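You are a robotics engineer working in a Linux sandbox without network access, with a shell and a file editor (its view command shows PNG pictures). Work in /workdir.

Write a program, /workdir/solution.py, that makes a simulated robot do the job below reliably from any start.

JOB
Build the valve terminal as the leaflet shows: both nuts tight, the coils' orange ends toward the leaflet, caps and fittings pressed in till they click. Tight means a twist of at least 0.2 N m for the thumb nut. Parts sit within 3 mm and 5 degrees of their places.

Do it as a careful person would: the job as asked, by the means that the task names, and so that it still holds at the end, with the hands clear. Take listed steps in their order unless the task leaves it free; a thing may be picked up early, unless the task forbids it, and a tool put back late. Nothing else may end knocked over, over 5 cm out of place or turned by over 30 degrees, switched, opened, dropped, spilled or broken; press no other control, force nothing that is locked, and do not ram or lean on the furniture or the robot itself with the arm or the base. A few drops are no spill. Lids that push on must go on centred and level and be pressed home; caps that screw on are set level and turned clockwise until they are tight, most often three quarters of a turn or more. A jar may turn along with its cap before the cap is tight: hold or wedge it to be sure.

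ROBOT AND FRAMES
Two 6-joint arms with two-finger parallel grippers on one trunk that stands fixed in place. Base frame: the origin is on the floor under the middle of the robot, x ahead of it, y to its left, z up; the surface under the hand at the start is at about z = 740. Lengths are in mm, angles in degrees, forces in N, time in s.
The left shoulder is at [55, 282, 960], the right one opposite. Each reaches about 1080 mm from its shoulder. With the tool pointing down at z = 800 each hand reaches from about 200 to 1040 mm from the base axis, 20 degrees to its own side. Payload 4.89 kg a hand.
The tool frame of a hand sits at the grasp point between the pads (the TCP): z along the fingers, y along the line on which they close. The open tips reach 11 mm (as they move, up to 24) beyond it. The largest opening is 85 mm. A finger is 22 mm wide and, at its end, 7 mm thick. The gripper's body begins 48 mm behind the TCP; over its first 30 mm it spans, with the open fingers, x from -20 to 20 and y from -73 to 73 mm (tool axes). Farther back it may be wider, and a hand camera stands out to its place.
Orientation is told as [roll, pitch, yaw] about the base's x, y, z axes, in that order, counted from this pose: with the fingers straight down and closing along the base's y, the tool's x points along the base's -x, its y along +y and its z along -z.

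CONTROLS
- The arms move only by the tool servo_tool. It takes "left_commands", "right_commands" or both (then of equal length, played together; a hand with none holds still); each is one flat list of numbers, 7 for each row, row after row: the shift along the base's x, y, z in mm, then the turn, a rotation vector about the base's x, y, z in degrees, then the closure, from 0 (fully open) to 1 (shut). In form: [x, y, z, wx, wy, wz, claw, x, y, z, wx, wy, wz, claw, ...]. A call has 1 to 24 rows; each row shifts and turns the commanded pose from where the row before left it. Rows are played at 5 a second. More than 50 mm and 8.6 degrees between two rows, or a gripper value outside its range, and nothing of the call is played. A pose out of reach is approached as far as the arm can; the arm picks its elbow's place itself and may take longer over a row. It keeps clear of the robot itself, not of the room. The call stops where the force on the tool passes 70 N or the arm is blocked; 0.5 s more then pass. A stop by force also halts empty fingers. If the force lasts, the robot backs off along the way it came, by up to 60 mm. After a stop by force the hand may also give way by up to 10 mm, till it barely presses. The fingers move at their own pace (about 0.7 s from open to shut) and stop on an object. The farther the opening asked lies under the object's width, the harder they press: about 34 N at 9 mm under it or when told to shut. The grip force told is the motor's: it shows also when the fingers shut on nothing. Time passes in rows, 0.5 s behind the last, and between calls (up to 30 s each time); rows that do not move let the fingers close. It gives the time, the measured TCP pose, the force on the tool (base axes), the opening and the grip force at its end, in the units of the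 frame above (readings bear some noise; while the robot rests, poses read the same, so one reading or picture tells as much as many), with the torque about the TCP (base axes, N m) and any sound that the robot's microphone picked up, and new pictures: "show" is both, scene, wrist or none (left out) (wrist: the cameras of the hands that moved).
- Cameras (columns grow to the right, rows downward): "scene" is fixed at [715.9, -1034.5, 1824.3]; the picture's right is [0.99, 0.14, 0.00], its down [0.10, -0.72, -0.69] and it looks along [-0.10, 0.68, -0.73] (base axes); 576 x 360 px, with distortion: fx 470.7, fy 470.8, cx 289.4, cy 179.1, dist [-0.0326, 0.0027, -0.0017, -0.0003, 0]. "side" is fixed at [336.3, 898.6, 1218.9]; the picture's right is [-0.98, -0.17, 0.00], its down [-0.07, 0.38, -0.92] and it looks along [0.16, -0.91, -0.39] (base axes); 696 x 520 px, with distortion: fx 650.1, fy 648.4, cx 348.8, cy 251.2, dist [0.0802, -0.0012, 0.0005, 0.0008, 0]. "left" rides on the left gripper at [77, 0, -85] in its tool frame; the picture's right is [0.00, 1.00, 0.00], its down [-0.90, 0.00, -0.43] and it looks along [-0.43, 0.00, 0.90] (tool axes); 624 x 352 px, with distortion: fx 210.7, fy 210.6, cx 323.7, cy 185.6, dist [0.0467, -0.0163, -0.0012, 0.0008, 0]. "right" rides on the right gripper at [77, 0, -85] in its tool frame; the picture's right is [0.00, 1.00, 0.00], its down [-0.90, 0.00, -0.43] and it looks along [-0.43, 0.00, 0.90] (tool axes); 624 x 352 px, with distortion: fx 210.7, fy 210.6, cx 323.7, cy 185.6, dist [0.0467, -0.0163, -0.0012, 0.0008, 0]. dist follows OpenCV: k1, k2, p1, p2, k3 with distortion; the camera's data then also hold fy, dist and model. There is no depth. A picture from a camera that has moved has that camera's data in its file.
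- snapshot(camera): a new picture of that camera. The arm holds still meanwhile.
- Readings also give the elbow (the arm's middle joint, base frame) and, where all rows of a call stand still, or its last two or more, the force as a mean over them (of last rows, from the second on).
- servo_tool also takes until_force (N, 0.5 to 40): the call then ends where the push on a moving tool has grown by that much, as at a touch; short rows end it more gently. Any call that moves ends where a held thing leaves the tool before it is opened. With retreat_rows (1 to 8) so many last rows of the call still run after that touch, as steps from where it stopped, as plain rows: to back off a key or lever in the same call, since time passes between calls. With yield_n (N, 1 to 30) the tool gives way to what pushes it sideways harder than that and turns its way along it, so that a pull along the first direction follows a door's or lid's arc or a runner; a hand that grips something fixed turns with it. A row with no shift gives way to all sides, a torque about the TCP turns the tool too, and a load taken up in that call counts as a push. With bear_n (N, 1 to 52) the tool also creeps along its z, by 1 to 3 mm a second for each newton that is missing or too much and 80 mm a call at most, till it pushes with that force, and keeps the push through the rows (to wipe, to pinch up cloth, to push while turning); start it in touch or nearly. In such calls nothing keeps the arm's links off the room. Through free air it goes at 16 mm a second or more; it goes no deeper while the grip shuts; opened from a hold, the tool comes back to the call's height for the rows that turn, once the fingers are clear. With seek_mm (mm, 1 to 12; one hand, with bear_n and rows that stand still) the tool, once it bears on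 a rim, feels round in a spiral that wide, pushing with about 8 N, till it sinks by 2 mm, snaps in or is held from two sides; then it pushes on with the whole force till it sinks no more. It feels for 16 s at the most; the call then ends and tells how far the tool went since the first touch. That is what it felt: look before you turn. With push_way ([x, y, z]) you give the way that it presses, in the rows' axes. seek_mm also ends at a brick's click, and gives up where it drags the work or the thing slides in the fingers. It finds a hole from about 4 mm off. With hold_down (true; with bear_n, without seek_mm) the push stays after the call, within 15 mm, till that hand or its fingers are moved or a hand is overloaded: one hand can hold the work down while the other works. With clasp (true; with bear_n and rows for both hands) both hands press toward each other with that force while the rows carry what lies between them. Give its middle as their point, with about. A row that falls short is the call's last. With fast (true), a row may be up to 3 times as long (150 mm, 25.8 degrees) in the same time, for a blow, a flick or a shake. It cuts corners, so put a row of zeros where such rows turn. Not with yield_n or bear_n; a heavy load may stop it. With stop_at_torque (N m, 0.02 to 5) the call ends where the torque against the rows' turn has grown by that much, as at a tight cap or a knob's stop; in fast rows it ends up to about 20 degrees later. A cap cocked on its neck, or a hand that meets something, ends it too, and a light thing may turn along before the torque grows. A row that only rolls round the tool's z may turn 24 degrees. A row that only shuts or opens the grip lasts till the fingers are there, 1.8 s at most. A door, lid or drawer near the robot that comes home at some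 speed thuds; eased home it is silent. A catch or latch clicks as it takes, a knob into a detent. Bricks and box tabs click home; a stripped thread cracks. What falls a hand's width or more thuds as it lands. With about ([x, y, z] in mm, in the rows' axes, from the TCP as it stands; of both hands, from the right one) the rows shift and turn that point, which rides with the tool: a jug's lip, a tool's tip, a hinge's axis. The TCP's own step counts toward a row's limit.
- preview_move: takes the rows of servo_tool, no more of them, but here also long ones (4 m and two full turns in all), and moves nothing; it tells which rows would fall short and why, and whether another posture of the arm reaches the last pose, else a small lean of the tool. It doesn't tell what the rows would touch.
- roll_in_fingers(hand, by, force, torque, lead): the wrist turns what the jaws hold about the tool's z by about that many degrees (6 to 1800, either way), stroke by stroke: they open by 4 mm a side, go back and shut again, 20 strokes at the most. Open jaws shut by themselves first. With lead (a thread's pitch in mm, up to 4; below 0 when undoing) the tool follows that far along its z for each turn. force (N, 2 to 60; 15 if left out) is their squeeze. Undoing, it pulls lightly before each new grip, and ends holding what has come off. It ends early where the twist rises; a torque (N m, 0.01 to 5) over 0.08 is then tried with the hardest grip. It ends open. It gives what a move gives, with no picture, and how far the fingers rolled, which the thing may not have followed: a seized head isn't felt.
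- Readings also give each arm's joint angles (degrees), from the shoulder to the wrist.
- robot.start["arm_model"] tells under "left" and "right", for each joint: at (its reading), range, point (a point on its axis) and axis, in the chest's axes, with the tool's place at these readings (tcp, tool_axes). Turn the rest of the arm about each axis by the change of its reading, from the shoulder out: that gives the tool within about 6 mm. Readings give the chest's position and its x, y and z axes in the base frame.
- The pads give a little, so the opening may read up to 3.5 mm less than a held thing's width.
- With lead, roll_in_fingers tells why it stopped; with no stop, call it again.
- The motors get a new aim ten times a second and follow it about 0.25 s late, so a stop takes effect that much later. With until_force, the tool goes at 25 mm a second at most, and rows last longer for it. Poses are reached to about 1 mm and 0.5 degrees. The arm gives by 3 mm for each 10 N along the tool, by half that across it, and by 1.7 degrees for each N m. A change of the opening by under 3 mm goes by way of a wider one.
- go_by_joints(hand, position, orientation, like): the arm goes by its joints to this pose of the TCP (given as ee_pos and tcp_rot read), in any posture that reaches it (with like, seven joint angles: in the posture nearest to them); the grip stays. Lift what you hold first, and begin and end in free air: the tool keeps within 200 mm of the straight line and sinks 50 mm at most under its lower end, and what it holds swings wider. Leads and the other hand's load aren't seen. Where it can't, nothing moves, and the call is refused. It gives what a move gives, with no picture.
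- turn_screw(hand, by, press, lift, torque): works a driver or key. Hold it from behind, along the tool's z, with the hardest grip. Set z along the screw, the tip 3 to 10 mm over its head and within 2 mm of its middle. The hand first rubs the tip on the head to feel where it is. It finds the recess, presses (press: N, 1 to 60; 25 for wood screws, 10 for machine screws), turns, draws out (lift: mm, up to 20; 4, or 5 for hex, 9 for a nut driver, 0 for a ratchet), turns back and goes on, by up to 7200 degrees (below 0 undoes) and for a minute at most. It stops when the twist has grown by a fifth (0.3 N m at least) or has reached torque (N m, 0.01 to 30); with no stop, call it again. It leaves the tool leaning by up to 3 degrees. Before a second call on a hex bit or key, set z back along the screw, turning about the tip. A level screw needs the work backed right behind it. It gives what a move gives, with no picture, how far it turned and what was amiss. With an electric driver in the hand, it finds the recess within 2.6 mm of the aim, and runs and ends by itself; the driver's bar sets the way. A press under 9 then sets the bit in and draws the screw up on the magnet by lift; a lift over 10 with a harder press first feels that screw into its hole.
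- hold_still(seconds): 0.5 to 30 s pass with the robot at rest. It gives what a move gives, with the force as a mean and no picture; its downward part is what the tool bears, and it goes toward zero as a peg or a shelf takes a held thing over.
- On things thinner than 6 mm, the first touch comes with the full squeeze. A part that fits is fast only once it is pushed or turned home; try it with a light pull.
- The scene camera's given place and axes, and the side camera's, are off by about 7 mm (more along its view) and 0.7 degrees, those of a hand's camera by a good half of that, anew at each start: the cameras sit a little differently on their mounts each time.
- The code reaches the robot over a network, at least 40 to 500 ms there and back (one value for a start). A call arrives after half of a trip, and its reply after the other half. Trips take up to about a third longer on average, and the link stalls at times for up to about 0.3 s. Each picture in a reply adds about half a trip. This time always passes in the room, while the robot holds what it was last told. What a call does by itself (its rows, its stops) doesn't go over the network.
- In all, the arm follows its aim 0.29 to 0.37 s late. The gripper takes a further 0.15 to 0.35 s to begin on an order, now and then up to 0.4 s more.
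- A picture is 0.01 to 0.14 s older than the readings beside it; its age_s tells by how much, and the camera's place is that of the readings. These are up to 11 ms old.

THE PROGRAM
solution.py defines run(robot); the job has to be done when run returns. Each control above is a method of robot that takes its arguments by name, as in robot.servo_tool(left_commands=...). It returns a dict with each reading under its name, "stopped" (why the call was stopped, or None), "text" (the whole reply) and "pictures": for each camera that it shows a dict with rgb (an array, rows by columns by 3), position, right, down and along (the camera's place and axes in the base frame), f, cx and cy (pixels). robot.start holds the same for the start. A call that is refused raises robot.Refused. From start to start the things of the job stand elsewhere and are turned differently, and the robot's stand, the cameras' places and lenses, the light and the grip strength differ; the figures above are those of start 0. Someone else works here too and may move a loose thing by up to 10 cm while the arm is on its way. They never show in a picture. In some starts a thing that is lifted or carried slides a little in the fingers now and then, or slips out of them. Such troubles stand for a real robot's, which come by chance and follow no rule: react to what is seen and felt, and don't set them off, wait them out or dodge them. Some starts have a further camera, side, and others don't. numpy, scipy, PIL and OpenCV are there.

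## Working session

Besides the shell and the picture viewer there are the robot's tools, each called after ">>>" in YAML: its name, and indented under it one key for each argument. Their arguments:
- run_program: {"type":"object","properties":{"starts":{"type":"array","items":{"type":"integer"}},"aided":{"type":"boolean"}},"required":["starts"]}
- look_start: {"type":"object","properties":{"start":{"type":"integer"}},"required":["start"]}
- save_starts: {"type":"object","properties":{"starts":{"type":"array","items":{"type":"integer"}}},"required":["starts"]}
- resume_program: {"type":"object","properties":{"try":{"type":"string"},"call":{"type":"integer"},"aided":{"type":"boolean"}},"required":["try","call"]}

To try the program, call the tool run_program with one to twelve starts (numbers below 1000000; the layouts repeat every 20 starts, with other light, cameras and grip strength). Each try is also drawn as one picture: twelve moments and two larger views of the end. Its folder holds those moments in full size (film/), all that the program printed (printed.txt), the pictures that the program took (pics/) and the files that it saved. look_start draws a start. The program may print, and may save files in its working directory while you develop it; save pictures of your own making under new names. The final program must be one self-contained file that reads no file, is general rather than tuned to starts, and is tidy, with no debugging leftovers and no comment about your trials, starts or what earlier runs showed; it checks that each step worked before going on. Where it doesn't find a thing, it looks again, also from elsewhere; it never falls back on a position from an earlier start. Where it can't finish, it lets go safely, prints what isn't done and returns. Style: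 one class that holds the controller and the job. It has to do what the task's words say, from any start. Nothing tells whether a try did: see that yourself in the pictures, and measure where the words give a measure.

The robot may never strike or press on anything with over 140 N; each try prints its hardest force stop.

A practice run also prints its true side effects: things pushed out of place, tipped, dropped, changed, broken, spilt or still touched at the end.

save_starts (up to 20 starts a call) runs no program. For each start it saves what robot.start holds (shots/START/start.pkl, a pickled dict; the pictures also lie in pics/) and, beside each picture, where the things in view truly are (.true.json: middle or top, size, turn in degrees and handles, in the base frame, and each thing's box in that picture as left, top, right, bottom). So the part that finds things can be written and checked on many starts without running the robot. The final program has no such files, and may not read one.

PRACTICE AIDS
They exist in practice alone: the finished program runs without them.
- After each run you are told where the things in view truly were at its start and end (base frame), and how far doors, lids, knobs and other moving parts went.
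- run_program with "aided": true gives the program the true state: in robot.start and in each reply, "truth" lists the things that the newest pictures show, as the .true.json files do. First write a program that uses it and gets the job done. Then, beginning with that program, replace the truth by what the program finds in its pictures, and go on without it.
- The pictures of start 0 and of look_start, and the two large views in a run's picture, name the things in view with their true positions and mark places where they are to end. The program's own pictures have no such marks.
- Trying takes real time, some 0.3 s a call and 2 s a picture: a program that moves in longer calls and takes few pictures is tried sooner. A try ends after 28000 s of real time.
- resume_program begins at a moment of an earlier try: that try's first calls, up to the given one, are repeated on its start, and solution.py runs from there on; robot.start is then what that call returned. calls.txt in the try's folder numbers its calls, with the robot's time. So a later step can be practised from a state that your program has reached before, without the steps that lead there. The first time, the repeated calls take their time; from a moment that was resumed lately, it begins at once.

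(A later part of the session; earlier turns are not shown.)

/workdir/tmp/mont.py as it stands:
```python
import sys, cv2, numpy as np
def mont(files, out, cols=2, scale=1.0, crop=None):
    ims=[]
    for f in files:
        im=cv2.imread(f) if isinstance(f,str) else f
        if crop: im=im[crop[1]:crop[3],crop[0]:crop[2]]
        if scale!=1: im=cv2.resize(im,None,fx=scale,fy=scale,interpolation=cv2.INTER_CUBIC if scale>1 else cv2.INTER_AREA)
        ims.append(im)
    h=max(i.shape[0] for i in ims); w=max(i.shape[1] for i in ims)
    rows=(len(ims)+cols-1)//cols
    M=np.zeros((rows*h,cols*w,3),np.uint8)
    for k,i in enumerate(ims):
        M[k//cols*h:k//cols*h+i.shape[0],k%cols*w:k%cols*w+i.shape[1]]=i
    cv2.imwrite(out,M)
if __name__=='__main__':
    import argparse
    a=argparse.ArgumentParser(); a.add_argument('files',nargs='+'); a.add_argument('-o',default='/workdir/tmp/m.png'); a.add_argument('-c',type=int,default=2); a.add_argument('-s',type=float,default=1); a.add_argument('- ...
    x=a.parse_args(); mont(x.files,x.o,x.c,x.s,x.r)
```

```bash
cd /workdir && cat src/e_find.py
```

```text
    # Finding things

    def placed(self, skip=None):
        """The parts whose poses are known."""
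        return [part for part in self.parts if part is not skip and part.pose is not None]

    def things(self, skip=None, which=lambda part: True):
        """Models and poses of all that stands in the work area, or of the fixtures and some of the parts."""
        parts = [(part.kind, part.pose) for part in self.placed(skip) if which(part)]
        return [(MODELS[kind], pose) for kind, pose in [*self.fixtures.items(), *parts]]

    def screens(self, place, skip=None, within=110):
        """The things that may hide a part at this place."""
        return [(model, pose) for model, pose in self.things(skip) if np.ptp(model.corners[:, 2]) > 12 and
                norm((place - apply(pose, np.clip(apply(inv(pose), place), model.corners.min(0), model.corners.max(0))))[:2]) < within]

    @staticmethod
    def best_views(views, place, count=4, others=()):
        """The nearest views that show a place."""
        around = place + 9 * np.vstack([np.eye(3), -np.eye(3)[:2]])

        def worth(view):
            eye = view.pose[:3, 3]
            seen = shown(view, project(view, around))
            for other in others:
                met = cast(*other, eye, unit(around - eye)).min(1)
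                seen &= met > norm(around - eye, axis=1) - 8
            return seen.mean() ** 2 * (seen.mean() > 0.3) / norm(place - eye)
        ranked = sorted(((worth(view), index) for index, view in enumerate(views)), reverse=True)
        return [views[index] for value, index in ranked[:count] if value > 0]

    def evidence(self, views, paints, heights, ground):
        """For each paint and height, a map of how well the views agree that this paint is there."""
        xs, ys = self.deck[0, 3] + np.arange(-330, 430, 2.5), self.deck[1, 3] + np.arange(-560, 560, 2.5)
        maps = NS(xs=xs, ys=ys, heights=heights, paints={paint: [] for paint in paints})
        for height in heights:
            points = np.stack(np.broadcast_arrays(xs[:, None], ys, self.table + height), -1)
            total, sums = np.zeros(points.shape[:2]), {paint: np.zeros(points.shape[:2]) for paint in paints}
            under = ground[self.cells(points)] - self.table
            free = under < height + np.where(under < DECK - 2, 4, -5)
            for view in views:
                eye, pixels = view.pose[:3, 3], project(view, points)
                distance = norm(points - eye, axis=2)
                behind = eye[0] + (points[..., 0] - eye[0]) * (eye[2] - self.table) / (eye[2] - self.table - height)
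                seen = shown(view, pixels) & (distance < 520) & free & (behind > self.deck[0, 3] + TABLE_EDGE)
                if 'leaflet' in self.fixtures:
                    seen[seen] = cast(MODELS['leaflet'], self.fixtures['leaflet'], eye, unit(points[seen] - eye))[:, 0] > distance[seen]
                if seen.any():
                    colours, weight = sample(view.image, pixels)[seen][None], (250 / distance[seen]) ** 4
                    total[seen] += weight
                    for paint in paints:
                        sums[paint][seen] += weight * likeness(colours, PAINTS[paint])[0]
            for paint in paints:
                maps.paints[paint].append((sums[paint] / (total + 0.03)).astype(np.float32))
        return maps

    @staticmethod
    def key_paint(kind, solid):
        return 'dull brass' if kind == 'nut' else MODELS[kind].paints[solid]

    def seeds(self, maps, kind, solid, count):
        """Places (and turns, if it is long) where one solid of a thing may be."""
        _, low, high = MODELS[kind].solids[solid]
        length, width, _ = np.ptp(np.vstack([low, high]), axis=0) / 2.5
        found = []
        for yaw in np.arange(0, 180, 15 if length < 50 else 5) if length > 1.5 * width or length > 40 else [None]:
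            span = np.arange(-int(length * 0.6 + 6), int(length * 0.6 + 7))
            x, y = np.moveaxis(np.stack(np.meshgrid(span, span, indexing='ij'), -1) @ turn(0, 0, yaw or 0)[:2, :2], -1, 0)
            beyond = np.hypot(x, y) - width / 2 if kind in ROUND else np.maximum(abs(x) - length / 2, abs(y) - width / 2)
            inner, outer = beyond < -0.3, (beyond > 1) & (beyond < 4)
            kernel = (inner / inner.sum() - 0.6 * outer / outer.sum()).astype(np.float32)
            for height, layer in zip(maps.heights, maps.paints[self.key_paint(kind, solid)]):
                response = cv2.filter2D(layer, -1, kernel, borderType=cv2.BORDER_CONSTANT)
                for i, j in np.argwhere((response > 0.15) & (response >= cv2.dilate(response, np.ones((9, 9))))):
                    found.append((response[i, j], np.array([maps.xs[i], maps.ys[j], self.table + height]), yaw))
        kept = []
        for _, place, yaw in sorted(found, key=lambda seed: -seed[0]):
            if len(kept) < count and all(norm((place - other)[:2]) > 10 + length / 2 for other, _ in kept):
                kept.append((place, yaw))
        return kept

    def guesses(self, kind, solid, place, yaw):
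        """For each side that a thing can rest on, poses that put one of its solids at a place, at that height or on the table."""
        sets = []
        for rest in restings(kind):
            if yaw is None:
                yaws = [0] if kind in ROUND and abs(rest[2, 2]) > 0.5 else np.arange(0, 360, 20)
            else:
                yaws = yaw + np.arange(0, 360, 90)
            turns = [turn(0, 0, angle) @ rest for angle in yaws]
            poses = np.array([frame(place - rotation @ MODELS[kind].middles[solid], rotation) for rotation in turns])
            resting = poses.copy()
            resting[:, 2, 3] += self.table - lowest(kind, poses)
            sets.append(resting if kind in FURNITURE else np.concatenate([resting, poses[lowest(kind, poses) > self.table]]))
        return sets

    def climb(self, views, kind, pose, spread, rounds=4, count=90):
        """Improves a pose by trying random ones around it, nearer each round."""
        for index in range(rounds):
            steps = self.random.normal(size=(count, 6)) * spread * 0.7 ** index * self.random.random((count, 1))
            steps[0] = 0
            centre, poses = middle(kind, pose), np.tile(np.eye(4), (count, 1, 1))
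            poses[:, :3, :3] = Rotation.from_rotvec(steps[:, 3:], degrees=True).as_matrix() @ pose[:3, :3]
            poses[:, :3, 3] = centre + steps[:, :3] - poses[:, :3, :3] @ MODELS[kind].middles[0]
            poses[:, 2, 3] += np.maximum(self.table - lowest(kind, poses), 0)
            scores = resemblance(views, MODELS[kind], poses)
            pose = poses[scores.argmax()]
        return pose, scores.max()

    def settle(self, views, kind, pose, others, ground):
        """Fits a pose to the edges; a thing that rests level is set exactly level. Gives the pose and its merit."""
        model = MODELS[kind]
        if kind in FURNITURE:
            pose, share = fit(views, model, pose, [8, 8, 0.01, 0.001, 0.001, 4], others, (8, 5, 3, 2))
            return pose, merit(views, kind, pose, share, others)
        free, share = fit(views, model, pose, [4, 4, 3, 6, 6, 8], others)
        options = [(free, merit(views, kind, free, share, others), 1)]
        rest = max((rest[2] for rest in restings(kind)), key=lambda up: up @ free[2, :3])
        if kind in ROUND and abs(free[2, 2]) < 0.7:
            rest = unit(free[2, :3] * [1, 1, 0])
        if rest @ free[2, :3] > np.cos(np.radians(16)):
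            rotation = swing(free[:3, :3] @ rest, UP) @ free[:3, :3]
            level = frame(middle(kind, free) - rotation @ model.middles[0], rotation)
            above = lowest(kind, level) - self.table
            floors = [floor for floor in (0, TRAY_FLOOR) if abs(above - floor) < 3.5]
            for floor in floors or [above]:
                slack = [3, 3, 0.02 if floors else 3, 0.02, 0.02, 5]
                trial, share = fit(views, model, raised(level, floor - above), slack, others, (3, 2, 1.5))
                core = apply(trial, skin(kind) - 3 * unit(skin(kind) - model.middles[0]))
                even = floors and abs(ground[self.cells(core)] - self.table - floor).max() < 1
                options.append((trial, merit(views, kind, trial, share, others), 1.3 if even else 1.08))
        return max(options, key=lambda option: option[1] * option[2])[:2]

    def search(self, views, kind, starts, ground=None):
        """Refines guessed poses. Gives those at which the views show a thing of this kind, the likeliest first, with their merits."""
        model, found = MODELS[kind], []
        size = np.ptp(model.corners, axis=0).max()
        spread = np.r_[np.array([5, 5, 4]) * (1 + size / 250), [min(14, 900 / size)] * 3]
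        for sets in starts:
            place = apply(sets[0], model.corners.mean(0)[None])[:, 0].mean(0)
            others = self.screens(place)
            if kind == 'leaflet':
                near = [view for view in views if view.pose[0, 3] > self.deck[0, 3]]
            else:
                near = self.best_views(views, place, 5, others)
            if not near:
                continue
            rough = []
            for poses in sets:
                scores = resemblance(near, model, poses)
                if scores.max() > 0.1:
                    rough.append(self.climb(near, kind, poses[scores.argmax()], spread * [1, 1, kind not in FURNITURE, 0, 0, 1]))
            best = max([score for _, score in rough], default=0)
            rough = [pose for pose, score in rough if score > max(0.2, 0.75 * best)]
            if kind not in FURNITURE:
                rough += [self.climb(near, kind, pose, spread * 0.8)[0] for pose in rough if self.plausible(kind, pose, ground, 12)]
            fitted = [self.settle(near, kind, pose, others, ground) for pose in rough if self.plausible(kind, pose, ground, 12)]
            if fitted and kind in WAISTS:
                pose, value = max(fitted, key=lambda item: item[1])
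                fitted += [self.settle(near, kind, other, others, ground) for other in lookalikes(kind, pose)
                           if value > LEAST_MERIT / 2 and self.plausible(kind, other, ground, 12)]
            for pose, value in fitted:
                if self.plausible(kind, pose, ground, 5):
                    needle = read_dial(near, pose) if kind == 'gauge' else None
                    found.append((pose @ frame(rotation=turn(0, 0, needle or 0)), value * self.odds(kind, pose, ground)))
        return sorted(found, key=lambda item: -item[1])

    def odds(self, kind, pose, ground):
        """How much a pose is to be believed beforehand: most if it is upright and not sunk into anything."""
        if ground is None:
            return 1
        points = apply(pose, skin(kind))
        under = np.minimum(ground[self.cells(points)], np.inf if 'valve' in kind else self.table + TRAY_FLOOR)
        sunk = np.percentile(under - points[:, 2], 96)
        return (1 if tilt(pose) < 1 else 0.9) * (0.6 if sunk > 3 and kind not in FITTINGS else 1)

    def plausible(self, kind, pose, ground, doubt):
        """Whether a part at this pose would rest on something and not be sunk into it."""
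        if ground is None:
            return True
        points = apply(pose, skin(kind))
        if kind in FITTINGS and tilt(pose) < 15:
            points = np.vstack([points[points[:, 2] > pose[2, 3] + STEM], pose[:3, 3] + [0, 0, STEM]])
            if abs(pose[2, 3] - self.table - TRAY_FLOOR / 2) < doubt:
                return np.percentile(points[:, 2] - ground[self.cells(points)], 25) > -doubt
        gaps = points[:, 2] - ground[self.cells(points)]
        return np.percentile(gaps, 25) > -doubt and gaps.min() < doubt + 2

    def starts(self, maps, kind, count):
        """Guessed poses: some for each seed in the maps, and for fittings one for each hole of the rack."""
        starts = [self.guesses(kind, solid, place, yaw)
                  for solid in KEY_SOLIDS.get(kind, (0,)) for place, yaw in self.seeds(maps, kind, solid, count)]
        if kind in FITTINGS and 'rack' in self.fixtures:
            starts += [[(self.fixtures['rack'] @ frame((*at, RACK_TOP - STEM)))[None]] for at in RACK_HOLES]
        return starts

    def tumbles(self, views, kind, solid, place):
        """Guessed poses of a part that has one of its solids near a place and may lean any way."""
        model, near = MODELS[kind], self.best_views(views, place, 5, self.screens(place))
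        if not near:
            return []
        poses = np.tile(np.eye(4), (1500, 1, 1))
        poses[:, :3, :3] = Rotation.from_quat(self.random.normal(size=(len(poses), 4))).as_matrix()
        if kind == 'bar':
            poses[:, :3, 1:3] *= np.sign(poses[:, 2:3, 2:3])
        poses[:, :3, 3] = place + self.random.normal(size=(len(poses), 3)) * [3, 3, 6] - 5 * UP - poses[:, :3, :3] @ model.middles[solid]
        poses[:, 2, 3] += np.maximum(self.table - lowest(kind, poses), 0)
        scores = resemblance(near, model, poses)
        climbed = [self.climb(near, kind, poses[index], np.array([7, 7, 7, 22, 22, 22]), 6)
                   for index in np.argsort(-scores)[:10] if scores[index] > 0.15]
        return [[pose[None] for pose, _ in sorted(climbed, key=lambda item: -item[1])[:4]]] if climbed else []

    def allot(self, loose, found):
        """Gives the loose parts the likeliest of the poses found that do not overlap."""
        for part in loose:
            part.pose, part.merit = None, 0
        for value, kind, pose in sorted(found, key=lambda item: -item[0] * 0.75 ** self.disputes(*item[1:])):
            free = [part for part in loose if part.kind == kind and part.pose is None]
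            rivals = [part for part in self.placed() if not (part.seated and kind in ON_TUBES and 'valve' in part.kind)]
            if free and value > LEAST_MERIT and not any(overlap(kind, pose, part.kind, part.pose) for part in rivals):
                free[0].pose, free[0].merit = pose, value

    def find_parts(self, views, spare):
        """Gives each loose part a pose from these views, or none. So many spare seeds are tried for each kind."""
        loose = [part for part in self.parts if not part.seated]
        last = [(part.kind, part.pose) for part in loose if part.pose is not None]
        self.allot(loose, [])
        kinds, ground, found = sorted({part.kind for part in loose}), self.relief(self.things()), []
        paints = {self.key_paint(kind, solid) for kind in kinds for solid in KEY_SOLIDS.get(kind, (0,))}
        maps = self.evidence(views, paints, (7, 16, 27, 38, 48) + ((60, 72, 84) if len(loose) < len(self.parts) else ()), ground)
        for kind in kinds:
            starts = self.starts(maps, kind, sum(part.kind == kind for part in self.parts) + spare * (2 if kind == 'gauge' else 1))
            starts += [[pose[None]] for other, pose in last if other == kind]
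            found += [(value, kind, pose) for pose, value in self.search(views, kind, starts, ground)]
        self.allot(loose, found)
        doubtful = [part for part in loose if self.in_doubt(part)]
        seeds = [(part.kind, 0, middle(part.kind, part.pose)) for part in doubtful if part.pose is not None]
        for kind in sorted({part.kind for part in doubtful if part.merit < SURE_MERIT}):
            sure = [middle(kind, part.pose) for part in self.parts if part.kind == kind and (part.seated or not self.in_doubt(part))]
            seeds += [(kind, solid, place) for solid in KEY_SOLIDS.get(kind, (0,))
                      for place, _ in self.seeds(maps, kind, solid, len(sure) + spare)
                      if all(norm((place - other)[:2]) > 22 for other in sure)]
        self.allot(loose, [])
        for kind, solid, place in seeds:
            found += [(value, kind, pose) for pose, value in self.search(views, kind, self.tumbles(views, kind, solid, place), ground)]
        self.allot(loose, found)

    @staticmethod
    def in_doubt(part):
        """Whether a loose part is missing, poorly seen or not upright."""
        return part.merit < SURE_MERIT or tilt(part.pose) > 1

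    def disputes(self, kind, pose):
        """How often a close look or the fingers have not found a part of this kind at this pose."""
        return sum(other == kind and norm(middle(kind, pose) - middle(kind, where)) < 4 and pose[:3, 2] @ where[:3, 2] > 0.9
                   for other, where in self.disputed)

    def find_furniture(self, views):
        """Finds the leaflet, which stands behind the manifold, then the trays and the rack."""
        behind = [[np.array([self.deck @ frame((x, y + shift, -DECK), turn(0, 0, yaw))
                             for x in range(200, 310, 12) for shift in (-20, 0, 20) for yaw in (-6, 0, 6)])] for y in (-60, 0, 60)]
        last, maps = {kind: self.fixtures.pop(kind) for kind in FURNITURE if kind in self.fixtures}, None
        for kind in FURNITURE:
            if kind != 'leaflet' and maps is None:
                maps = self.evidence(views, [MODELS[name].paints[0] for name in FURNITURE[1:]], (10,), self.relief(self.things()))
            starts = behind if kind == 'leaflet' else self.starts(maps, kind, 4)
            found = self.search(views, kind, starts + ([[last[kind][None]]] if kind in last else []))
            if found or kind in last:
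                self.fixtures[kind] = found[0][0] if found else last[kind]
```

```bash
cd /workdir && cat src/b_models.py; cat dev/hook.py dev/build.py dev/pv.py
```

```text
def valve(paint, ports):
    return shape(box(paint, -40, 40, -13, 13, 0, 28.1), rod('olive', 4.4, 28.1, 63, (26, 0), sides=12),
                 *[spot('hole', 2.9, 28.1, (x, 0)) for x in (4, -29)],
                 *[rod('metal', 4.3, -52, -40, (y, 14), along_x=True, sides=12) for y in ports])


def tray(paint, length, width, *contents):
    x, y = length / 2, width / 2
    rims = ((-x, x, -y, 3 - y), (-x, x, y - 3, y), (-x, 3 - x, -y, y), (x - 3, x, -y, y))
    return shape(box(paint, 3 - x, x - 3, 3 - y, y - 3, 0, TRAY_FLOOR), *[box(paint, *rim, 0, TRAY_RIM) for rim in rims], *contents)


def leaflet():
    """A leaning sheet on its stand; the origin is the middle of its lower edge."""
    ring = np.array([[0, 0], [142, 257], [189, 0]], float)
    return shape(('paper', np.insert(ring, 1, -210, axis=1), np.insert(ring, 1, 210, axis=1)))


def fingers(width):
    """Finger tips, fingers, outer and inner links and palm, as limits of boxes in the tool frame."""
    half, tip = width / 2, tip_reach(width)
    one_side = ((11, half, half + 7.5, tip - 7, tip), (11, half, half + 13, tip - 41, tip - 7),
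                (14, half, half + 33, -80, tip - 41), (20, half - 2, half + 14, -80, tip - 45))
    palm = (-21, 21, -44, 44, -80, -48)
    return [(-x, x, *sorted([side * y0, side * y1]), z0, z1) for side in (1, -1) for x, y0, y1, z0, z1 in one_side] + [palm]


@lru_cache(None)
def hand_points(width):
    """Points all over the hand, its camera and its wrist, the densest on the fingers."""
    bulk = [(-16, 16, -70, 70, -105, -62), (55, 105, -32, 32, -125, -70), (-58, 60, -35, 35, -125, -80), (-45, 45, -45, 45, -200, -100)]
    points = []
    for limits in fingers(width) + bulk:
        low, high = np.reshape(limits, (3, 2)).T
        gap = 4 if high[0] == 11 else 8 if low[2] == -80 else 15
        grid = np.stack(np.meshgrid(*[np.linspace(a, b, int((b - a) / gap) + 2) for a, b in zip(low, high)]), -1).reshape(-1, 3)
        points.append(grid[((grid == low) | (grid == high)).any(1)])
    return np.vstack(points)


ROWS = (75, 25, -25, -75)
PORTS = ((24, 156), (-24, 156), (24, -158), (-30, -158))
STUDS = ((-12.5, 116), (-12.5, -116))
DECK, TRAY_FLOOR, TRAY_RIM, RACK_TOP, STEM = 24, 4, 9, 18, 15
CUP_TRAY, TABLE_EDGE = (90, -496, -DECK), -345
RACK_HOLES = ((55, 22), (55, -22), (8, 0), (-48, 0))
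MODELS = {
    'blue valve': valve('blue', (0,)),
    'white valve': valve('white', (6.3, -6.3)),
    'bar': shape(box('steel', -130, 130, -9, 9, 0, 10), *[spot('hole', 3.5, 10, (x, 0)) for x in (116, -116)]),
    'nut': shape(rod('brass', 12.5, 5, 15.1), rod('brass', 7, 0, 5), spot('hole', 3.2, 15.1), spot('hole', 3.2, -0.1)),
    'coil': shape(box('black', -13, 13, -11.8, 11.8, 0, 26.1), box('orange', 13, 25.1, -9.8, 9.8, 5, 21.5),
                  spot('hole', 4.8, 26.1), spot('hole', 4.8, -0.1), spot('dial', 1.9, 24.2, (19.7, 0))),
    'cap': shape(rod('red', 9.5, 0, 13.8, top=8.1), spot('hole', 4.8, -0.1)),
    'silencer': shape(rod('brown', 7.7, 20.7, 49.6, top=6.4), rod('black', 7.8, 15, 20.7), rod('black', 3.2, 0, 15, sides=12)),
    'gauge': shape(rod('black', 19.6, 26, 46), rod('dial', 18.6, 46, 46.2), rod('brass', 6.5, 15, 26), rod('metal', 3, 0, 15, sides=12)),
    'green fitting': shape(rod('green', 8.6, 15, 32.6, top=8.1), rod('metal', 4.8, 32.6, 46), rod('metal', 3, 0, 15, sides=12)),
    'manifold': shape(box('metal', -48, 48, -180, 180, -DECK, 0), *[box('gasket', -40, 40, y - 12.8, y + 12.8, 0, 0.1) for y in ROWS],
                      *[spot('disc', 3.5, 0.1, (x, y)) for x in (-12.5, 18, 31) for y in ROWS],
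                      *[spot('ring', 7.3, 0, at) for at in PORTS]),
    'posts': shape(*[rod('metal', radius, 0, height, at, sides=8) for at in STUDS for radius, height in ((7, 28), (3.2, 55))],
                   *[rod('metal', 2.7, 0, 10, (x, y), sides=8) for x in (4, -29) for y in ROWS],
                   box('metal', -13, 13, -203, 203, -DECK, 8 - DECK)),
    'surroundings': shape(box('wall', 438, 700, -900, 900, -DECK, 900), box('wall', 30, 440, -900, -570, -DECK, 190),
                          box('wall', -100, 30, -900, -660, -DECK, 190)),
    'cup tray': tray('light', 242, 101, *[rod('cup', 20, TRAY_FLOOR, 33, (x, 0)) for x in (-72, 0, 72)]),
    'leaflet': leaflet(),
    'long tray': tray('light', 370, 84),
    'dark tray': tray('dark', 260, 151),
    'yellow tray': tray('yellow', 161, 151),
    'rack': shape(box('beige', -75, 75, -38, 38, 0, RACK_TOP), *[spot('hole', 4, RACK_TOP, at) for at in RACK_HOLES]),
}
ROUND = ('nut', 'cap', 'silencer', 'gauge', 'green fitting')
FITTINGS = ('silencer', 'gauge', 'green fitting')
ON_TUBES = ('coil', 'cap')
TRAYS = ('long tray', 'dark tray', 'yellow tray')
FURNITURE = ('leaflet', *TRAYS, 'rack')
SURE_MERIT, FAIR_MERIT, LEAST_MERIT = 0.52, 0.4, 0.27
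KEY_SOLIDS = {'blue valve': (0,), 'white valve': (0, 1), 'coil': (1,), 'gauge': (0, 1)}
# The mark that tells top from underside: its place, the same place on the other face, how far beside it the face is plain,
# and from how far it can be made out.
MARKS = {'coil': ((19.7, 0, 24.2), (19.7, 0, 2), 5.5, 250), 'cap': ((0, 0, 0), (0, 0, 13.8), 6.5, 400)}
# Parts that look much the same when turned over, and the height about which they do.
WAISTS = {'blue valve': 14, 'white valve': 14, 'coil': 13.1, 'cap': 6.9, 'nut': 10, 'green fitting': 23.8}
NEEDLE, VALVE_SLOPE = 135, 29.5
EDGE_SIGN = {'gasket': 1, 'disc': -1, 'ring': 1, 'hole': 1}

# Hue and its spread, then the ranges of saturation and value, once the table has its reference colour.
TABLE_COLOUR = np.array([127, 140, 151])
PAINTS = {
    'red': (1, 7, .38, 1, .12, .95), 'orange': (22, 6, .45, 1, .25, .95), 'brass': (44, 7, .42, .8, .15, 1.1),
    'dull brass': (42, 6, .5, .8, .15, .55), 'brown': (37, 5, .35, .65, .14, .5), 'olive': (56, 14, .16, .42, .2, .7),
    'green': (137, 14, .22, .8, .12, .65), 'blue': (214, 6, .45, 1, .14, .9), 'white': (0, 999, 0, .07, .24, 1),
    'dial': (0, 999, 0, .09, .52, 1.2), 'black': (0, 999, 0, 1, .01, .25), 'hole': (0, 999, 0, 1, .01, .2),
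    'steel': (215, 200, 0, .14, .13, .36), 'light': (0, 999, 0, .04, .45, .75), 'dark': (0, 999, 0, .05, .22, .42),
    'yellow': (42, 5, .55, 1, .5, .95), 'beige': (45, 12, .11, .2, .35, .85), 'paper': (45, 40, .03, .12, .4, .85),
}


def likeness(rgb, paint):
    """How well colours agree with paints (rows of PAINTS), from 0 to 1."""
    hue, saturation, value = np.moveaxis(cv2.cvtColor(rgb, cv2.COLOR_RGB2HSV), -1, 0)
    middle, spread, s0, s1, v0, v1 = np.moveaxis(np.asarray(paint, np.float32), -1, 0)
    value = value / 255 + 1e-3
    misfit = (wrap(hue - middle) / spread) ** 2 + ((saturation - np.clip(saturation, s0, s1)) / 0.045) ** 2
    return np.exp(-0.5 * (misfit + (np.log(value / np.clip(value, v0, v1)) / 0.18) ** 2))


def surface(solid, count, rng):
    """Random points on a prism, their normals and the prism's area."""
    _, low, high = solid
    low_next, high_next = np.roll(low, -1, 0), np.roll(high, -1, 0)
    facets = np.concatenate([np.stack(np.broadcast_arrays(*corners), 1) for corners in (
        (low, low_next, high), (low_next, high_next, high), (low.mean(0), low_next, low), (high.mean(0), high, high_next))])
    normals = np.cross(facets[:, 1] - facets[:, 0], facets[:, 2] - facets[:, 0])
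    areas = norm(normals, axis=1) / 2
    chosen = rng.choice(len(areas), count, p=areas / areas.sum())
    points = (facets[chosen] * rng.dirichlet([1, 1, 1], count)[..., None]).sum(1)
    return points, unit(normals[chosen]), areas.sum()


def stencils(model, body=48, rim=24, count=160):
    """For many viewing directions: points on the painted faces, and pairs of points astride the silhouette."""
    rng = np.random.default_rng(0)
    painted = [index for index, paint in enumerate(model.paints) if paint in PAINTS]
    points, normals, areas = zip(*[surface(model.solids[index], 300, rng) for index in painted])
    points, normals, weights, owner = np.vstack(points), np.vstack(normals), np.repeat(areas, 300) ** 0.7, np.repeat(painted, 300)
    height = 1 - (2 * np.arange(count) + 1) / count
    angle = np.arange(count) * np.pi * (3 - np.sqrt(5))
    directions = np.c_[np.sqrt(1 - height ** 2)[:, None] * np.c_[np.cos(angle), np.sin(angle)], height]
    middle, size = model.corners.mean(0), np.ptp(model.corners, axis=0).max()
    colours = np.array([PAINTS.get(paint, PAINTS['hole']) for paint in model.paints], np.float32)
    places, paints, step = [], [], 1.8 + size / 120
    for direction in directions:
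        eye = middle + direction * (250 + 2 * size)
        met = cast(model, np.eye(4), eye, unit(points - eye)).min(1)
        chance = weights * np.maximum(normals @ direction, 0) * (met > norm(points - eye, axis=1) - 0.05) + 1e-9
        inside = rng.choice(len(points), body, p=chance / chance.sum())
        view = NS(pose=frame(eye, swing(UP, -direction)), focal=np.array([500, 500]), centre=np.array([0, 0]), dist=np.zeros(5))
        edge, _, normal, solid = outline(view, model, np.eye(4), gap=np.clip(size / 20, 1, 8))
        outward = np.c_[normal, 0 * solid] @ view.pose[:3, :3].T * step
        chance = np.isinf(cast(model, np.eye(4), eye, unit(edge + outward - eye)).min(1)) * np.isin(solid, painted) + 1e-9
        pairs = np.searchsorted(np.cumsum(chance) / chance.sum(), (np.arange(rim) + 0.5) / rim)
        places.append(np.vstack([points[inside], (edge - outward)[pairs], (edge + outward)[pairs]]))
        paints.append(colours[np.r_[owner[inside], solid[pairs], solid[pairs]]])
    return NS(directions=directions, places=np.array(places), paints=np.array(paints), middle=middle, body=body, rim=rim)


@lru_cache(None)
def skin(kind):
    """Points all over a part."""
    rng, model = np.random.default_rng(0), MODELS[kind]
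    return np.vstack([model.corners[::3], *[surface(solid, 120, rng)[0] for solid, flat in zip(model.solids, model.flat) if not flat]])


def within(kind, points, margin):
    """Which points, in a part's own frame, lie inside it or less than the margin outside."""
    model = MODELS[kind]
    return (np.maximum.reduceat(points @ model.normals.T - model.offsets, model.first, axis=-1) < margin).any(-1)


def overlap(kind, pose, other_kind, other_pose):
    """Whether two parts would take up the same room."""
    between = inv(other_pose) @ pose
    sunk = max(within(other_kind, apply(between, skin(kind)), -1).mean(), within(kind, apply(inv(between), skin(other_kind)), -1).mean())
    return sunk > 0.04 or norm(apply(between, MODELS[kind].middles[0]) - MODELS[other_kind].middles[0]) < 10


# For each kind of part: how far above its seat it is clear of it, the height of its top, the opening at which the finger tips
# can touch that top, whether it clicks, and where it may be gripped (solid, axis along which the fingers close, extra cost).
KINDS = {
    'blue valve': NS(lead=13, top=28.1, straddle=0, clicks=False, zones=((0, 1, 0), (0, 2, 3), (1, 0, 7))),
    'white valve': NS(lead=13, top=28.1, straddle=0, clicks=False, zones=((0, 1, 0), (0, 2, 3), (1, 0, 7))),
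    'bar': NS(lead=30, top=10, straddle=0, clicks=False, zones=((0, 1, 0), (0, 2, 3))),
    'nut': NS(lead=20, top=15, straddle=10, clicks=False, zones=((0, 1, 0),)),
    'coil': NS(lead=39, top=26, straddle=14, clicks=False, zones=((0, 1, 0), (0, 0, 1.5), (0, 2, 3))),
    'cap': NS(lead=13, top=13.8, straddle=0, clicks=True, zones=((0, 1, 0),)),
    'silencer': NS(lead=19, top=50, straddle=0, clicks=True, zones=((0, 1, 0),)),
    'gauge': NS(lead=19, top=46, straddle=0, clicks=True, zones=((0, 1, 0),)),
    'green fitting': NS(lead=19, top=46, straddle=0, clicks=True, zones=((0, 1, 0),)),
}
NUT_TRAVEL, NUT_TORQUE, TIGHT, STEADY_PULL = 5.3, 0.32, 0.2, 10

# The leaflet's steps: each part and its seat in the manifold's frame, whose x points to the leaflet.
STEPS = [
    *[(kind, frame((0, y, 0))) for kind, y in zip(('blue valve', 'white valve', 'white valve', 'blue valve'), ROWS)],
    ('bar', frame((STUDS[0][0], 0, 28.2), turn(0, 0, 90))),
    *[('nut', frame((*at, 38.3))) for at in STUDS],
    *[('coil', frame((26, y, 28.3))) for y in ROWS],
    *[('cap', frame((26, y, 54.3))) for y in ROWS],
    *[(kind, frame((*at, -14.5))) for kind, at in zip(('silencer', 'silencer', 'gauge', 'green fitting'), PORTS)],
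]
CELL, MAP_CORNER, MAP_SIZE = 1.5, np.array([100.0, -900.0]), (760, 1200)
MARGINS, MARGIN_COSTS = (0.5, 2, 4.5, 8, 14), (np.inf, 9, 3.5, 1.2, 0.35, 0)
LEAST_GAP, LEAST_HOLD, TUBE_HOLD, LOOK_RISE, DANGLE, HANDY_SPOT = 2.5, 6, 16, 65, 190, (450, 0)
MOST_TROUBLES, PATIENCE = 8, 1500
WRIST, WRIST_LINK, WRIST_OFFSET, SHORTEST, LONGEST, SHOULDER_ROOM = 242, 100, 127, 235, 808, 300


def likewise(kind, pose):
    """The poses of a part that cannot be told from this one."""
    if kind in ROUND and abs(pose[2, 2]) < 0.99:
        axis = pose[:3, 2]
        level = unit(np.cross(UP, axis))
        pose = frame(pose[:3, 3], np.c_[np.cross(level, axis), level, axis])
    return spun(pose, 15 if kind in ROUND else 180 if kind == 'bar' else 360)


@lru_cache(None)
def grasps(kind):
    """Tool poses in a part's frame that grip it, the firmest first."""
    model, found = MODELS[kind], []
    for solid, axis, extra in KINDS[kind].zones:
        corners = np.vstack(model.solids[solid][1:])
        if (kind, axis) == ('coil', 0):
            corners = model.corners
        low, high = corners.min(0), corners.max(0)
        centre, size, closing = (low + high) / 2, high - low, np.eye(3)[axis]
        extent = size * (1 - closing) * ([0, 0, 1] if len(model.solids[solid][1]) > 4 else 1)
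        contact = centre + np.stack(np.meshgrid(*[np.linspace(-e / 2, e / 2, int(e) + 1) for e in extent]), -1).reshape(-1, 3)
        width, tip = size[axis], tip_reach(size[axis])
        near = hand_points(round(width + 2 * LEAST_GAP))
        near = near[near[:, 2] > -60][::2]
        straight = -UP if axis < 2 else np.eye(3)[1]
        shifts = (0, -3, 3, -6, 6, -9, 9) if size.max() < 50 else (0, -8, 8, -16, 16, -25, 25)
        for sign, angle, shift, depth in product((1,) if kind in ROUND else (1, -1), range(0, 360, 15), shifts, (10, 7, 4, 2, 0, -2, -5)):
            along = turn(*closing * angle) @ straight
            rotation = np.c_[np.cross(sign * closing, along), sign * closing, along]
            tool = frame(centre - rotation @ [shift, 0, tip - depth], rotation)
            touched = (contact - tool[:3, 3]) @ rotation
            touched = touched[(abs(touched[:, 0]) < 10) & (touched[:, 2] < tip - 1) & (touched[:, 2] > tip - 36)]
            hold = len(touched) ** (1 / np.count_nonzero(extent))
            if hold >= (TUBE_HOLD if solid else LEAST_HOLD):
                weight = (centre - tool[:3, 3]) @ rotation
                cost = extra + 12 / hold + (touched[:, 0].mean() / 6) ** 2 + (weight[0] / 20) ** 2
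                if not within(kind, apply(tool, near[:: 1 if extra else 5]), 0.5).any():
                    found.append(NS(tool=tool, width=width, cost=cost))
    return sorted(found, key=lambda grasp: grasp.cost)


import pickle, time, traceback
np.set_printoptions(suppress=True, linewidth=200, precision=2, legacy='1.25')
class Logged:
    def __init__(self, robot):
        self.r = robot; self.start = robot.start; self.Refused = robot.Refused; self.log = open('log.txt', 'w'); self.dump = open('replies.pkl', 'wb'); self.n = 0; self.t0 = time.time()
        pickle.dump(robot.start, self.dump)
    def __getattr__(self, name):
        def call(**kw):
            r = getattr(self.r, name)(**kw); self.n += 1
            small = dict(r); small['pictures'] = {c: dict(p, rgb=cv2.imencode('.png', p['rgb'])[1]) for c, p in (r.get('pictures') or {}).items()}
            pickle.dump((name, kw, small), self.dump); self.dump.flush()
            h = kw.get('hand') or ('left' if 'left_commands' in kw else 'right')
            extra = [x for x in r['text'].split('\n') if not x.startswith(('stops so far', 'left', 'right', 'chest', 'clock', 'picture'))]
            if name != 'snapshot':
                print(f'    #{self.n} {r["clock"]:.0f}s', h[0], name[:5], len(kw.get(h + '_commands', [])) // 7, {k: v for k, v in kw.items() if 'comm' not in k} or '', r[h + '_ee_pos'], r[h + '_tcp_rot'], 'F', r[h + '_force'], 'w', r[h + '_grip_width'], extra or '', file=self.log, flush=True)
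            return r
        return call
def run(robot):
    L = Logged(robot); job = ValveTerminal(L)
    job.note = lambda *a: print(f'[{L.n} {time.time() - L.t0:.0f}]', *a, file=L.log, flush=True)
    globals()['print'], plain = (lambda *a, **k: (plain(*a, **k), k or job.note('PRINT', *a))), __import__('builtins').print
    events = open('events.pkl', 'wb')
    pack = lambda v: NS(**{k: x for k, x in vars(v).items() if k not in ('image', 'open', 'rgb')}, png=cv2.imencode('.png', v.rgb)[1])
    def spy(name):
        method = getattr(job, name)
        def call(*a, **k):
            views = [a[0]] if isinstance(a[0], NS) else a[0] if name == 'inspect' or OPTS.get('full', 1) else []
            pickle.dump(NS(tag=name, n=L.n, views=[pack(v) for v in views], mount=job.mount, balance=job.balance, fixtures=job.fixtures, parts=job.parts, load=job.load,
                           args=[x for x in a if isinstance(x, NS) and not hasattr(x, 'rgb')]), events); events.flush()
            return method(*a, **k)
        setattr(job, name, call)
    for name in ('check_grip', 'confirm', 'inspect', 'find_parts'): spy(name)
    survey = job.survey
    def logged_survey(*a):
        try: survey(*a)
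        finally: job.note('survey', job.deck[:3, 3], *[p.kind[:3] + (' MISSING' if p.pose is None else ' %.2f' % p.merit + ('(%d,%d,%d t%.0f)' % (*p.pose[:3, 3], tilt(p.pose)) if tilt(p.pose) > 1 or p.merit < .5 or p.pose[2, 3] > 746 else '')) for p in job.parts if not p.seated])
    job.survey = logged_survey
    if STATE:
        job.mount = {k: np.array(v) for k, v in STATE['mount'].items()}; job.balance = {k: np.float32(v) for k, v in STATE['balance'].items()}
        job.fixtures = {k: np.array(v) for k, v in STATE['fixtures'].items()}; job.set_deck(job.fixtures['manifold']); job.calibrated = True
        for p, (pose, seated) in zip(job.parts, STATE['parts']): p.pose, p.seated = None if pose is None else np.array(pose), seated
        for h in HANDS: job.set_opening(h, job.width(h))
        job.busy = min(HANDS, key=lambda h: abs(job.tool(h)[1, 3] - job.deck[1, 3]))
        job.find_manifold = lambda: None
        def first():
            job.survey = logged_survey
            if OPTS.get('survey'): logged_survey()
        job.survey = first
    if OPTS.get('mislay') and not any(norm(np.subtract(robot.start['left_ee_pos'], p)) < .01 for p in [[495.1, 332.0, 1018.6], [629.1, 200.7, 1104.9], [585.5, 109.4, 1071.2], [543.4, 268.9, 1071.0]]):
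        def mislay():
            job.survey = logged_survey; logged_survey()
            rng = np.random.default_rng(int(sum(robot.start['left_ee_pos']) * 10 + abs(robot.start['right_ee_pos'][1]) * 10))
            for group in [(0, 1, 2, 3, 4, 5, 6), (5, 6, 7, 8), (11, 12, 13, 14), (15, 17, 18)]:
                part = job.parts[rng.choice(group)]; R = restings(part.kind)
                side = rng.choice([1, 3, 4, 5]) if len(R) == 6 else 1
                chain = [[R[side], turn(75, 0, 0)]] + ([[R[2], turn(165, 0, 0)]] if len(R) > 2 and part.kind not in ('silencer', 'green fitting') and rng.random() < .5 else [])
                try:
                    for rests in chain:
                        for rest in rests:
                            plan = part.pose is not None and job.plan(part, job.spare_goals(part, rest))
                            if plan:
                                plan = job.aim(part, plan); job.take(part, plan); job.set_down(plan); job.note('MISLAID', part.kind, round(plan.cost), round(tilt(plan.goal)), '->', round(tilt(part.pose)), part.pose[:3, 3].round()); break
                except job.Trouble as t:
                    job.note('MISLAY trouble', t)
                    try: job.take_stock()
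                    except job.Trouble as t: job.note('MISLAY trouble', t)
            for p in job.parts: p.pose = p.pose if p.pose is not None and tilt(p.pose) < 30 else None
            job.focus = None; job.note('MISLAY done'); logged_survey()
        job.survey = mislay
    if OPTS.get('drop') and not any(norm(np.subtract(robot.start['left_ee_pos'], p)) < .01 for p in [[495.1, 332.0, 1018.6]]):
        rng = np.random.default_rng(int(sum(robot.start['left_ee_pos']) * 10 + abs(robot.start['right_ee_pos'][1]) * 10))
        todo = {int(rng.choice(g)) for g in ([(11, 12, 13, 14), (15, 16, 17, 18)] if OPTS.get('late') else [(0, 1, 2, 3), (4, 5, 6, 5, 6), (7, 8, 9, 10), (0, 1, 2, 3, 5, 6, 7, 8, 9, 10)])[:int(OPTS['drop'])]}
        servo = job.servo
        def dropping(hand, rows, show=False, **k):
            i = job.load and [p is job.load.part for p in job.parts].index(True)
            if job.load and i in todo and show and not k and len(rows) > 4:
                todo.discard(i); cut = int(rng.integers(0, len(rows) - 2))
                if cut: servo(hand, rows[:cut])
                load, job.load = job.load, None
                job.note('DROP', load.part.kind, i, cut, len(rows), (job.tool(hand) @ load.grip)[:3, 3].round())
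                job.set_opening(hand, load.width + 8); servo(hand, rows[cut:cut + 3]); job.open_to(hand, 0)
                raise job.Trouble(f'the {load.part.kind} was dropped for practice')
            return servo(hand, rows, show, **k)
        job.servo = dropping
    class Enough(BaseException): pass
    fill = job.fill
    def limited_fill(slot):
        if [p is slot for p in job.parts].index(True) >= int(OPTS.get('until', 99)) or time.time() - L.t0 > float(OPTS.get('limit', 5000)): raise Enough()
        return fill(slot)
    job.fill = limited_fill
    try: job.run()
    except Enough: print('DEV STOP')
    except Exception: job.note(traceback.format_exc()); raise
import sys, glob, pickle, re
s = ''.join(open(f).read() for f in sorted(glob.glob('/workdir/src/*.py')))
a = sys.argv[1:]
if a[:1] == ['dev']:
    state, opts = None, dict(x.split('=') for x in a[1:])
    if 'run' in opts:   # resume with the state of the last event up to call n; the first `seated` parts are seated
        f = open(f'/workdir/runs/{opts["run"]}/events.pkl', 'rb')
        while True:
            try: e = pickle.load(f)
            except EOFError: break
            if e.n > int(opts['n']): break
            last = e
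        for p in last.parts[:int(opts.get('seated', 0))]: p.seated = True
        tolist = lambda x: None if x is None else x.tolist()
        state = dict(mount={k: tolist(v) for k, v in last.mount.items()}, balance={k: tolist(v) for k, v in last.balance.items()}, fixtures={k: tolist(v) for k, v in last.fixtures.items()},
                     parts=[(tolist(p.pose), p.seated) for p in last.parts])
    s += f'\nSTATE = {state!r}\nOPTS = {opts!r}\n' + open('/workdir/dev/hook.py').read()
else:
    s = re.sub(r'^ *self\.note\(.*\n', '', s, flags=re.M)
    s = s.replace('\n    def note(self, *items):\n        pass\n', '')
    assert 'note(' not in s
open('/workdir/solution.py', 'w').write(s); compile(s, 'solution.py', 'exec'); print(len(s.split('\n')), 'lines')
# views rebuilt from a try's pics/ (no hook needed)
exec(open('/workdir/dev/eng.py').read())
CAM = np.c_[[0, 1, 0], [-0.9026, 0, -0.4305], [-0.4305, 0, 0.9026]]
ST = pickle.load(open('/workdir/shots/0/start.pkl', 'rb'))
def picnums(run):
    return sorted((int(os.path.basename(x).split('_')[0]), os.path.basename(x).split('_')[1][:-4]) for x in glob.glob(f'/workdir/runs/{run}/pics/*.png') if 'left' in os.path.basename(x) or 'right' in os.path.basename(x))
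def pview(j, run, n, width=0.):
    f = glob.glob(f'/workdir/runs/{run}/pics/{n:03d}_*.png')[0]; hand = os.path.basename(f).split('_')[1][:-4]
    p = json.load(open(f[:-3] + 'json')); p['rgb'] = cv2.imread(f)[:, :, ::-1].copy()
    R = Rotation.from_matrix(np.c_[p['right'], p['down'], p['along']] @ CAM.T).as_matrix()
    j.reply = dict(j.reply, pictures={hand: p})
    j.reply.update({hand + '_ee_pos': np.array(p['position']) - R @ LENS - j.delta[hand], hand + '_tcp_rot': Rotation.from_matrix(R @ DOWN).as_euler('xyz', degrees=True), hand + '_grip_width': width})
    return j.look(hand)
def pjob(run):
    st = pickle.load(open(f'/workdir/shots/{run.split("start")[1]}/start.pkl', 'rb')); j = ValveTerminal(NS(start=st))
    j.delta = {h: np.array(st['pictures'][h]['position']) - apply(j.tool(h), LENS) for h in HANDS}
    P = [x for x in picnums(run) if x[0] > 0]; k = next(i for i in range(9) if len({h for n, h in P[i:i + 10]}) == 1 and P[i + 10][1] != P[i][1]); N = [n for n, h in P[k:k + 20]]
    V = [pview(j, run, n) for n in N]
    j.set_deck(j.spot_manifold([V[0], V[10]])[1]); q = j.calibrate(V)
    return j, V, q
def seatfit(j, views, part):
    others = j.screens(part.pose[:3, 3], part)
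    pose, share = fit(views, MODELS[part.kind], part.pose, [0.3, 0.3, 4, 0.1, 0.1, 6], others)
    return np.array([merit(views, part.kind, pose, share, others), share, pose[2, 3] - part.pose[2, 3], wrap(heading(pose) - heading(part.pose))])
def seat(j, k):
    for p in j.parts[:k]: p.pose, p.seated = j.deck @ p.seat, True
```

```bash
cd /workdir && cat dev/t18.py dev/eng.py dev/mkstate.py dev/mp.py; export OMP_NUM_THREADS=1; (timeout 500 python3 dev/t18.py 0 > tmp/o1.txt 2>&1 &) ; sleep 1
```

```text
exec(open('dev/eng.py').read())
s=int(sys.argv[1]); rng=np.random.default_rng(s)
st=pickle.load(open(f'shots/{s}/start.pkl','rb'))
for idx in (0,3,4,5,7,8,10,11,12,14,15,16,17,18):
    j=ValveTerminal(NS(start=st)); j.fixtures,j.parts=pickle.load(open(f'tmp/det_{s}.pkl','rb')); j.set_deck(j.fixtures['manifold']); j.busy='right'
    for p in j.parts[:idx]: p.pose,p.seated=j.deck@p.seat,True
    part=j.parts[idx]; kind=part.kind; goals=likewise(kind,j.deck@part.seat); out=[]; t=time.time()
    for ri,rest in enumerate(restings(kind)):
        if ri==0: continue
        G=j.spare_goals(part,rest); part.pose=G[rng.integers(len(G))]; chain=''
        for step in range(5):
            pl=j.plan(part,goals)
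            if pl: chain+='ok%.0f'%pl.cost; break
            got=[]
            j.take=j.aim=lambda p,plan: plan
            j.set_down=lambda plan: got.append(plan)
            if not j.lay_aside(part,goals): chain+='FAIL'; break
            part.pose=got[0].goal; chain+="t%.0f(%.0f)>"%(tilt(part.pose),got[0].cost)
            if round(tilt(part.pose)) in (45,105): G=j.spare_goals(part,restings(kind)[int(tilt(part.pose)>90)]); part.pose=G[rng.integers(len(G))]
        out.append(f'r{ri}:'+chain)
    print(idx,kind,' '.join(out),'%.0fs'%(time.time()-t),flush=True)
import sys, pickle, glob, json, time, os
sys.path.insert(0,'/workdir/tmp')
from mont import mont
src=''.join(open(f).read() for f in sorted(glob.glob('/workdir/src/*.py')))
fn=f'/tmp/engsrc{os.getpid()}.py'; open(fn,'w').write(src); exec(compile(src,fn,'exec'))
np.set_printoptions(suppress=True,linewidth=200,precision=2,legacy='1.25')
NAME={'blue solenoid valve':'blue valve','white solenoid valve':'white valve','solenoid coil':'coil','clamp bar':'bar','red coil cap':'cap','thumb nut':'nut','exhaust silencer':'silencer'}
def true_pose(t):
    k=NAME[t['name']]; T=frame([*t['centre'][:2],t['foot_top_z'][0]],turn(0,0,t['yaw']+(0 if k=='bar' else 90)))
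    return k,T@frame([6 if 'valve' in k else -6.3 if k=='coil' else 0,0,0])
def ready(s):
    d = pickle.load(open(sorted(glob.glob(f'/workdir/runs/*_start{s}/survey.pkl'))[-1], 'rb'))
    j=ValveTerminal(NS(start=d['log'][0]['read'])); V=[]; truth={}
    for l in d['log']:
        j.reply=dict(l['read'],pictures={l['hand']:l['pic']}); V.append(j.look(l['hand']))
        for t in l['truth'] or []: truth[(t['name'], *np.round(np.array(t['centre']) / 3))] = t
    j.set_deck(frame(d['M'])); j.q=j.calibrate(V)
    return j,V,list(truth.values())
def draw(v, items, scale=3):
    im = cv2.resize(v.rgb[:, :, ::-1], None, fx=scale, fy=scale, interpolation=cv2.INTER_CUBIC)
    for m, T in items:
        for p in (outline(v, m, T)[1] + .5) * scale - .5: im[int(round(p[1])), int(round(p[0]))] = (0, 255, 0)
    return im
def crop(v,m,T,size=36,scale=5,lines=True):
    c=project(v,apply(T,m.corners)).mean(0); g=np.stack(np.meshgrid(*[np.arange(-size*scale//2,size*scale//2)/scale]*2),-1)+c
    im=np.clip(255*(np.clip(cv2.remap(v.image,g[...,0].astype('f4'),g[...,1].astype('f4'),cv2.INTER_CUBIC),0,255)/255)**.75,0,255).astype(np.uint8)[:,:,::-1].copy()
    if lines:
        for p in ((outline(v,m,T,gap=1.)[1]-c+size/2)*scale).round().astype(int):
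            if (p>=0).all() and (p<size*scale).all(): im[p[1],p[0]]=(0,255,0)
    return im
ALL=(0,1,2,6,9,10,12,13,14,17,19)
def events(d):
    fn=f'/workdir/runs/{d}/events.pkl'
    f=open(fn if os.path.exists(fn) else f'/workdir/runs/{d}/replay/events.pkl','rb'); st=pickle.load(open(f'/workdir/runs/{d}/replies.pkl','rb'))
    while True:
        try: e=pickle.load(f)
        except EOFError: return
        e.run,e.st=d,st; yield e
def revive(e):
    j=ValveTerminal(NS(start=e.st)); j.mount,j.balance,j.fixtures,j.parts,j.load=e.mount,e.balance,e.fixtures,e.parts,e.load
    j.set_deck(e.fixtures['manifold'])
    for v in e.views: v.rgb=cv2.imdecode(v.png,1); j.develop(v)
    return j,e.views
# RUN -> tmp/job_RUN.pkl: calibration, furniture and first survey of a try without hook
exec(open('/workdir/dev/pv.py').read())
run = sys.argv[1]; j, V, q = pjob(run); print(run, j.delta, q, j.deck[:3, 3], flush=True)
j.find_furniture(V); j.find_parts(V, 5)
print([(p.kind, round(p.merit, 2)) for p in j.parts])
pickle.dump(NS(mount=j.mount, balance=j.balance, fixtures=j.fixtures, parts=j.parts, delta=j.delta), open(f'/workdir/tmp/job_{run}.pkl', 'wb'))
# montage of a try's hand pictures: RUN n1 n2 ... (call numbers; nearest picture at or after) -> tmp/a.png ; or RUN list
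import sys,glob,cv2,numpy as np,os,json
d='/workdir/runs/'+sys.argv[1]
f=sorted([x for x in glob.glob(d+'/pics/*.png') if 'left' in os.path.basename(x) or 'right' in os.path.basename(x)],key=lambda x:int(os.path.basename(x).split('_')[0]))
num=[int(os.path.basename(x).split('_')[0]) for x in f]
if sys.argv[2]=='list':
    a,b=int(sys.argv[3]),int(sys.argv[4])
    print(' | '.join(f"{n}{os.path.basename(x).split('_')[1][0]} "+','.join(str(round(v)) for v in json.load(open(x[:-3]+'json'))['position']) for n,x in zip(num,f) if a<=n<=b)); sys.exit()
ims=[]
for n in map(int,sys.argv[2:]):
    i=next(i for i,m in enumerate(num) if m>=n); im=cv2.imread(f[i])[20:310,130:520]; im=(255*(im/255)**.75).astype(np.uint8); im=cv2.resize(im,None,fx=1.3,fy=1.3,interpolation=cv2.INTER_CUBIC)
    cv2.putText(im,os.path.basename(f[i]),(4,18),0,.6,(0,0,255),2); ims.append(im)
while len(ims)%3: ims.append(ims[0]*0)
cv2.imwrite('/workdir/tmp/'+os.environ.get('O','a')+'.png',np.vstack([np.hstack(ims[i:i+3]) for i in range(0,len(ims),3)]))
```

```bash
cd /workdir && python3 dev/mp.py 024_start204 list 160 260 | head -120; python3 dev/mp.py 024_start206 list 80 130
```

```text
162r 370,-55,919 | 164l 341,60,974 | 165l 418,-8,975 | 167l 421,128,975 | 170r 343,-99,837 | 179r 576,-213,968 | 188r 573,-214,1005 | 194r 535,-244,908 | 202r 569,-256,976 | 203r 648,-326,971 | 205r 649,-189,972 | 208r 632,-350,918 | 213r 604,-321,958 | 215r 568,-258,973 | 216r 647,-323,973 | 218r 648,-187,972 | 219r 564,-159,982 | 221r 591,-93,970 | 222r 585,-105,974 | 224r 475,-224,958 | 225r 608,-280,998 | 226r 738,-450,997 | 227r 738,-569,999 | 228r 557,-548,1000 | 229r 373,-527,999 | 230r 375,-284,998 | 233l 565,-161,983 | 234l 591,-225,969 | 235l 587,-215,972 | 237l 478,-93,962 | 238l 610,-39,999 | 239l 736,130,1001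 | 240l 738,250,998 | 241l 560,229,999 | 242l 374,208,999 | 243l 371,-33,994 | 246r 297,-193,976 | 248r 380,-265,973 | 250r 379,-129,972 | 251r 544,-238,909
80l 522,-84,897 | 87l 521,-85,939 | 88l 851,231,932 | 96l 674,-133,909 | 99l 853,256,974 | 101l 888,197,973 | 103l 888,317,973 | 104l 614,-59,982 | 106l 639,-122,969 | 107l 636,-113,971 | 109l 527,8,960 | 111l 658,63,998 | 112l 788,231,998 | 113l 788,352,996 | 114l 608,332,998 | 115l 423,310,996 | 117l 423,67,997 | 119r 616,-62,982 | 120r 642,5,970 | 121r 638,-7,972 | 124r 526,-125,962 | 125r 658,-182,998 | 126r 790,-351,999 | 127r 788,-471,999 | 129r 608,-452,997 | 130r 423,-430,998
```

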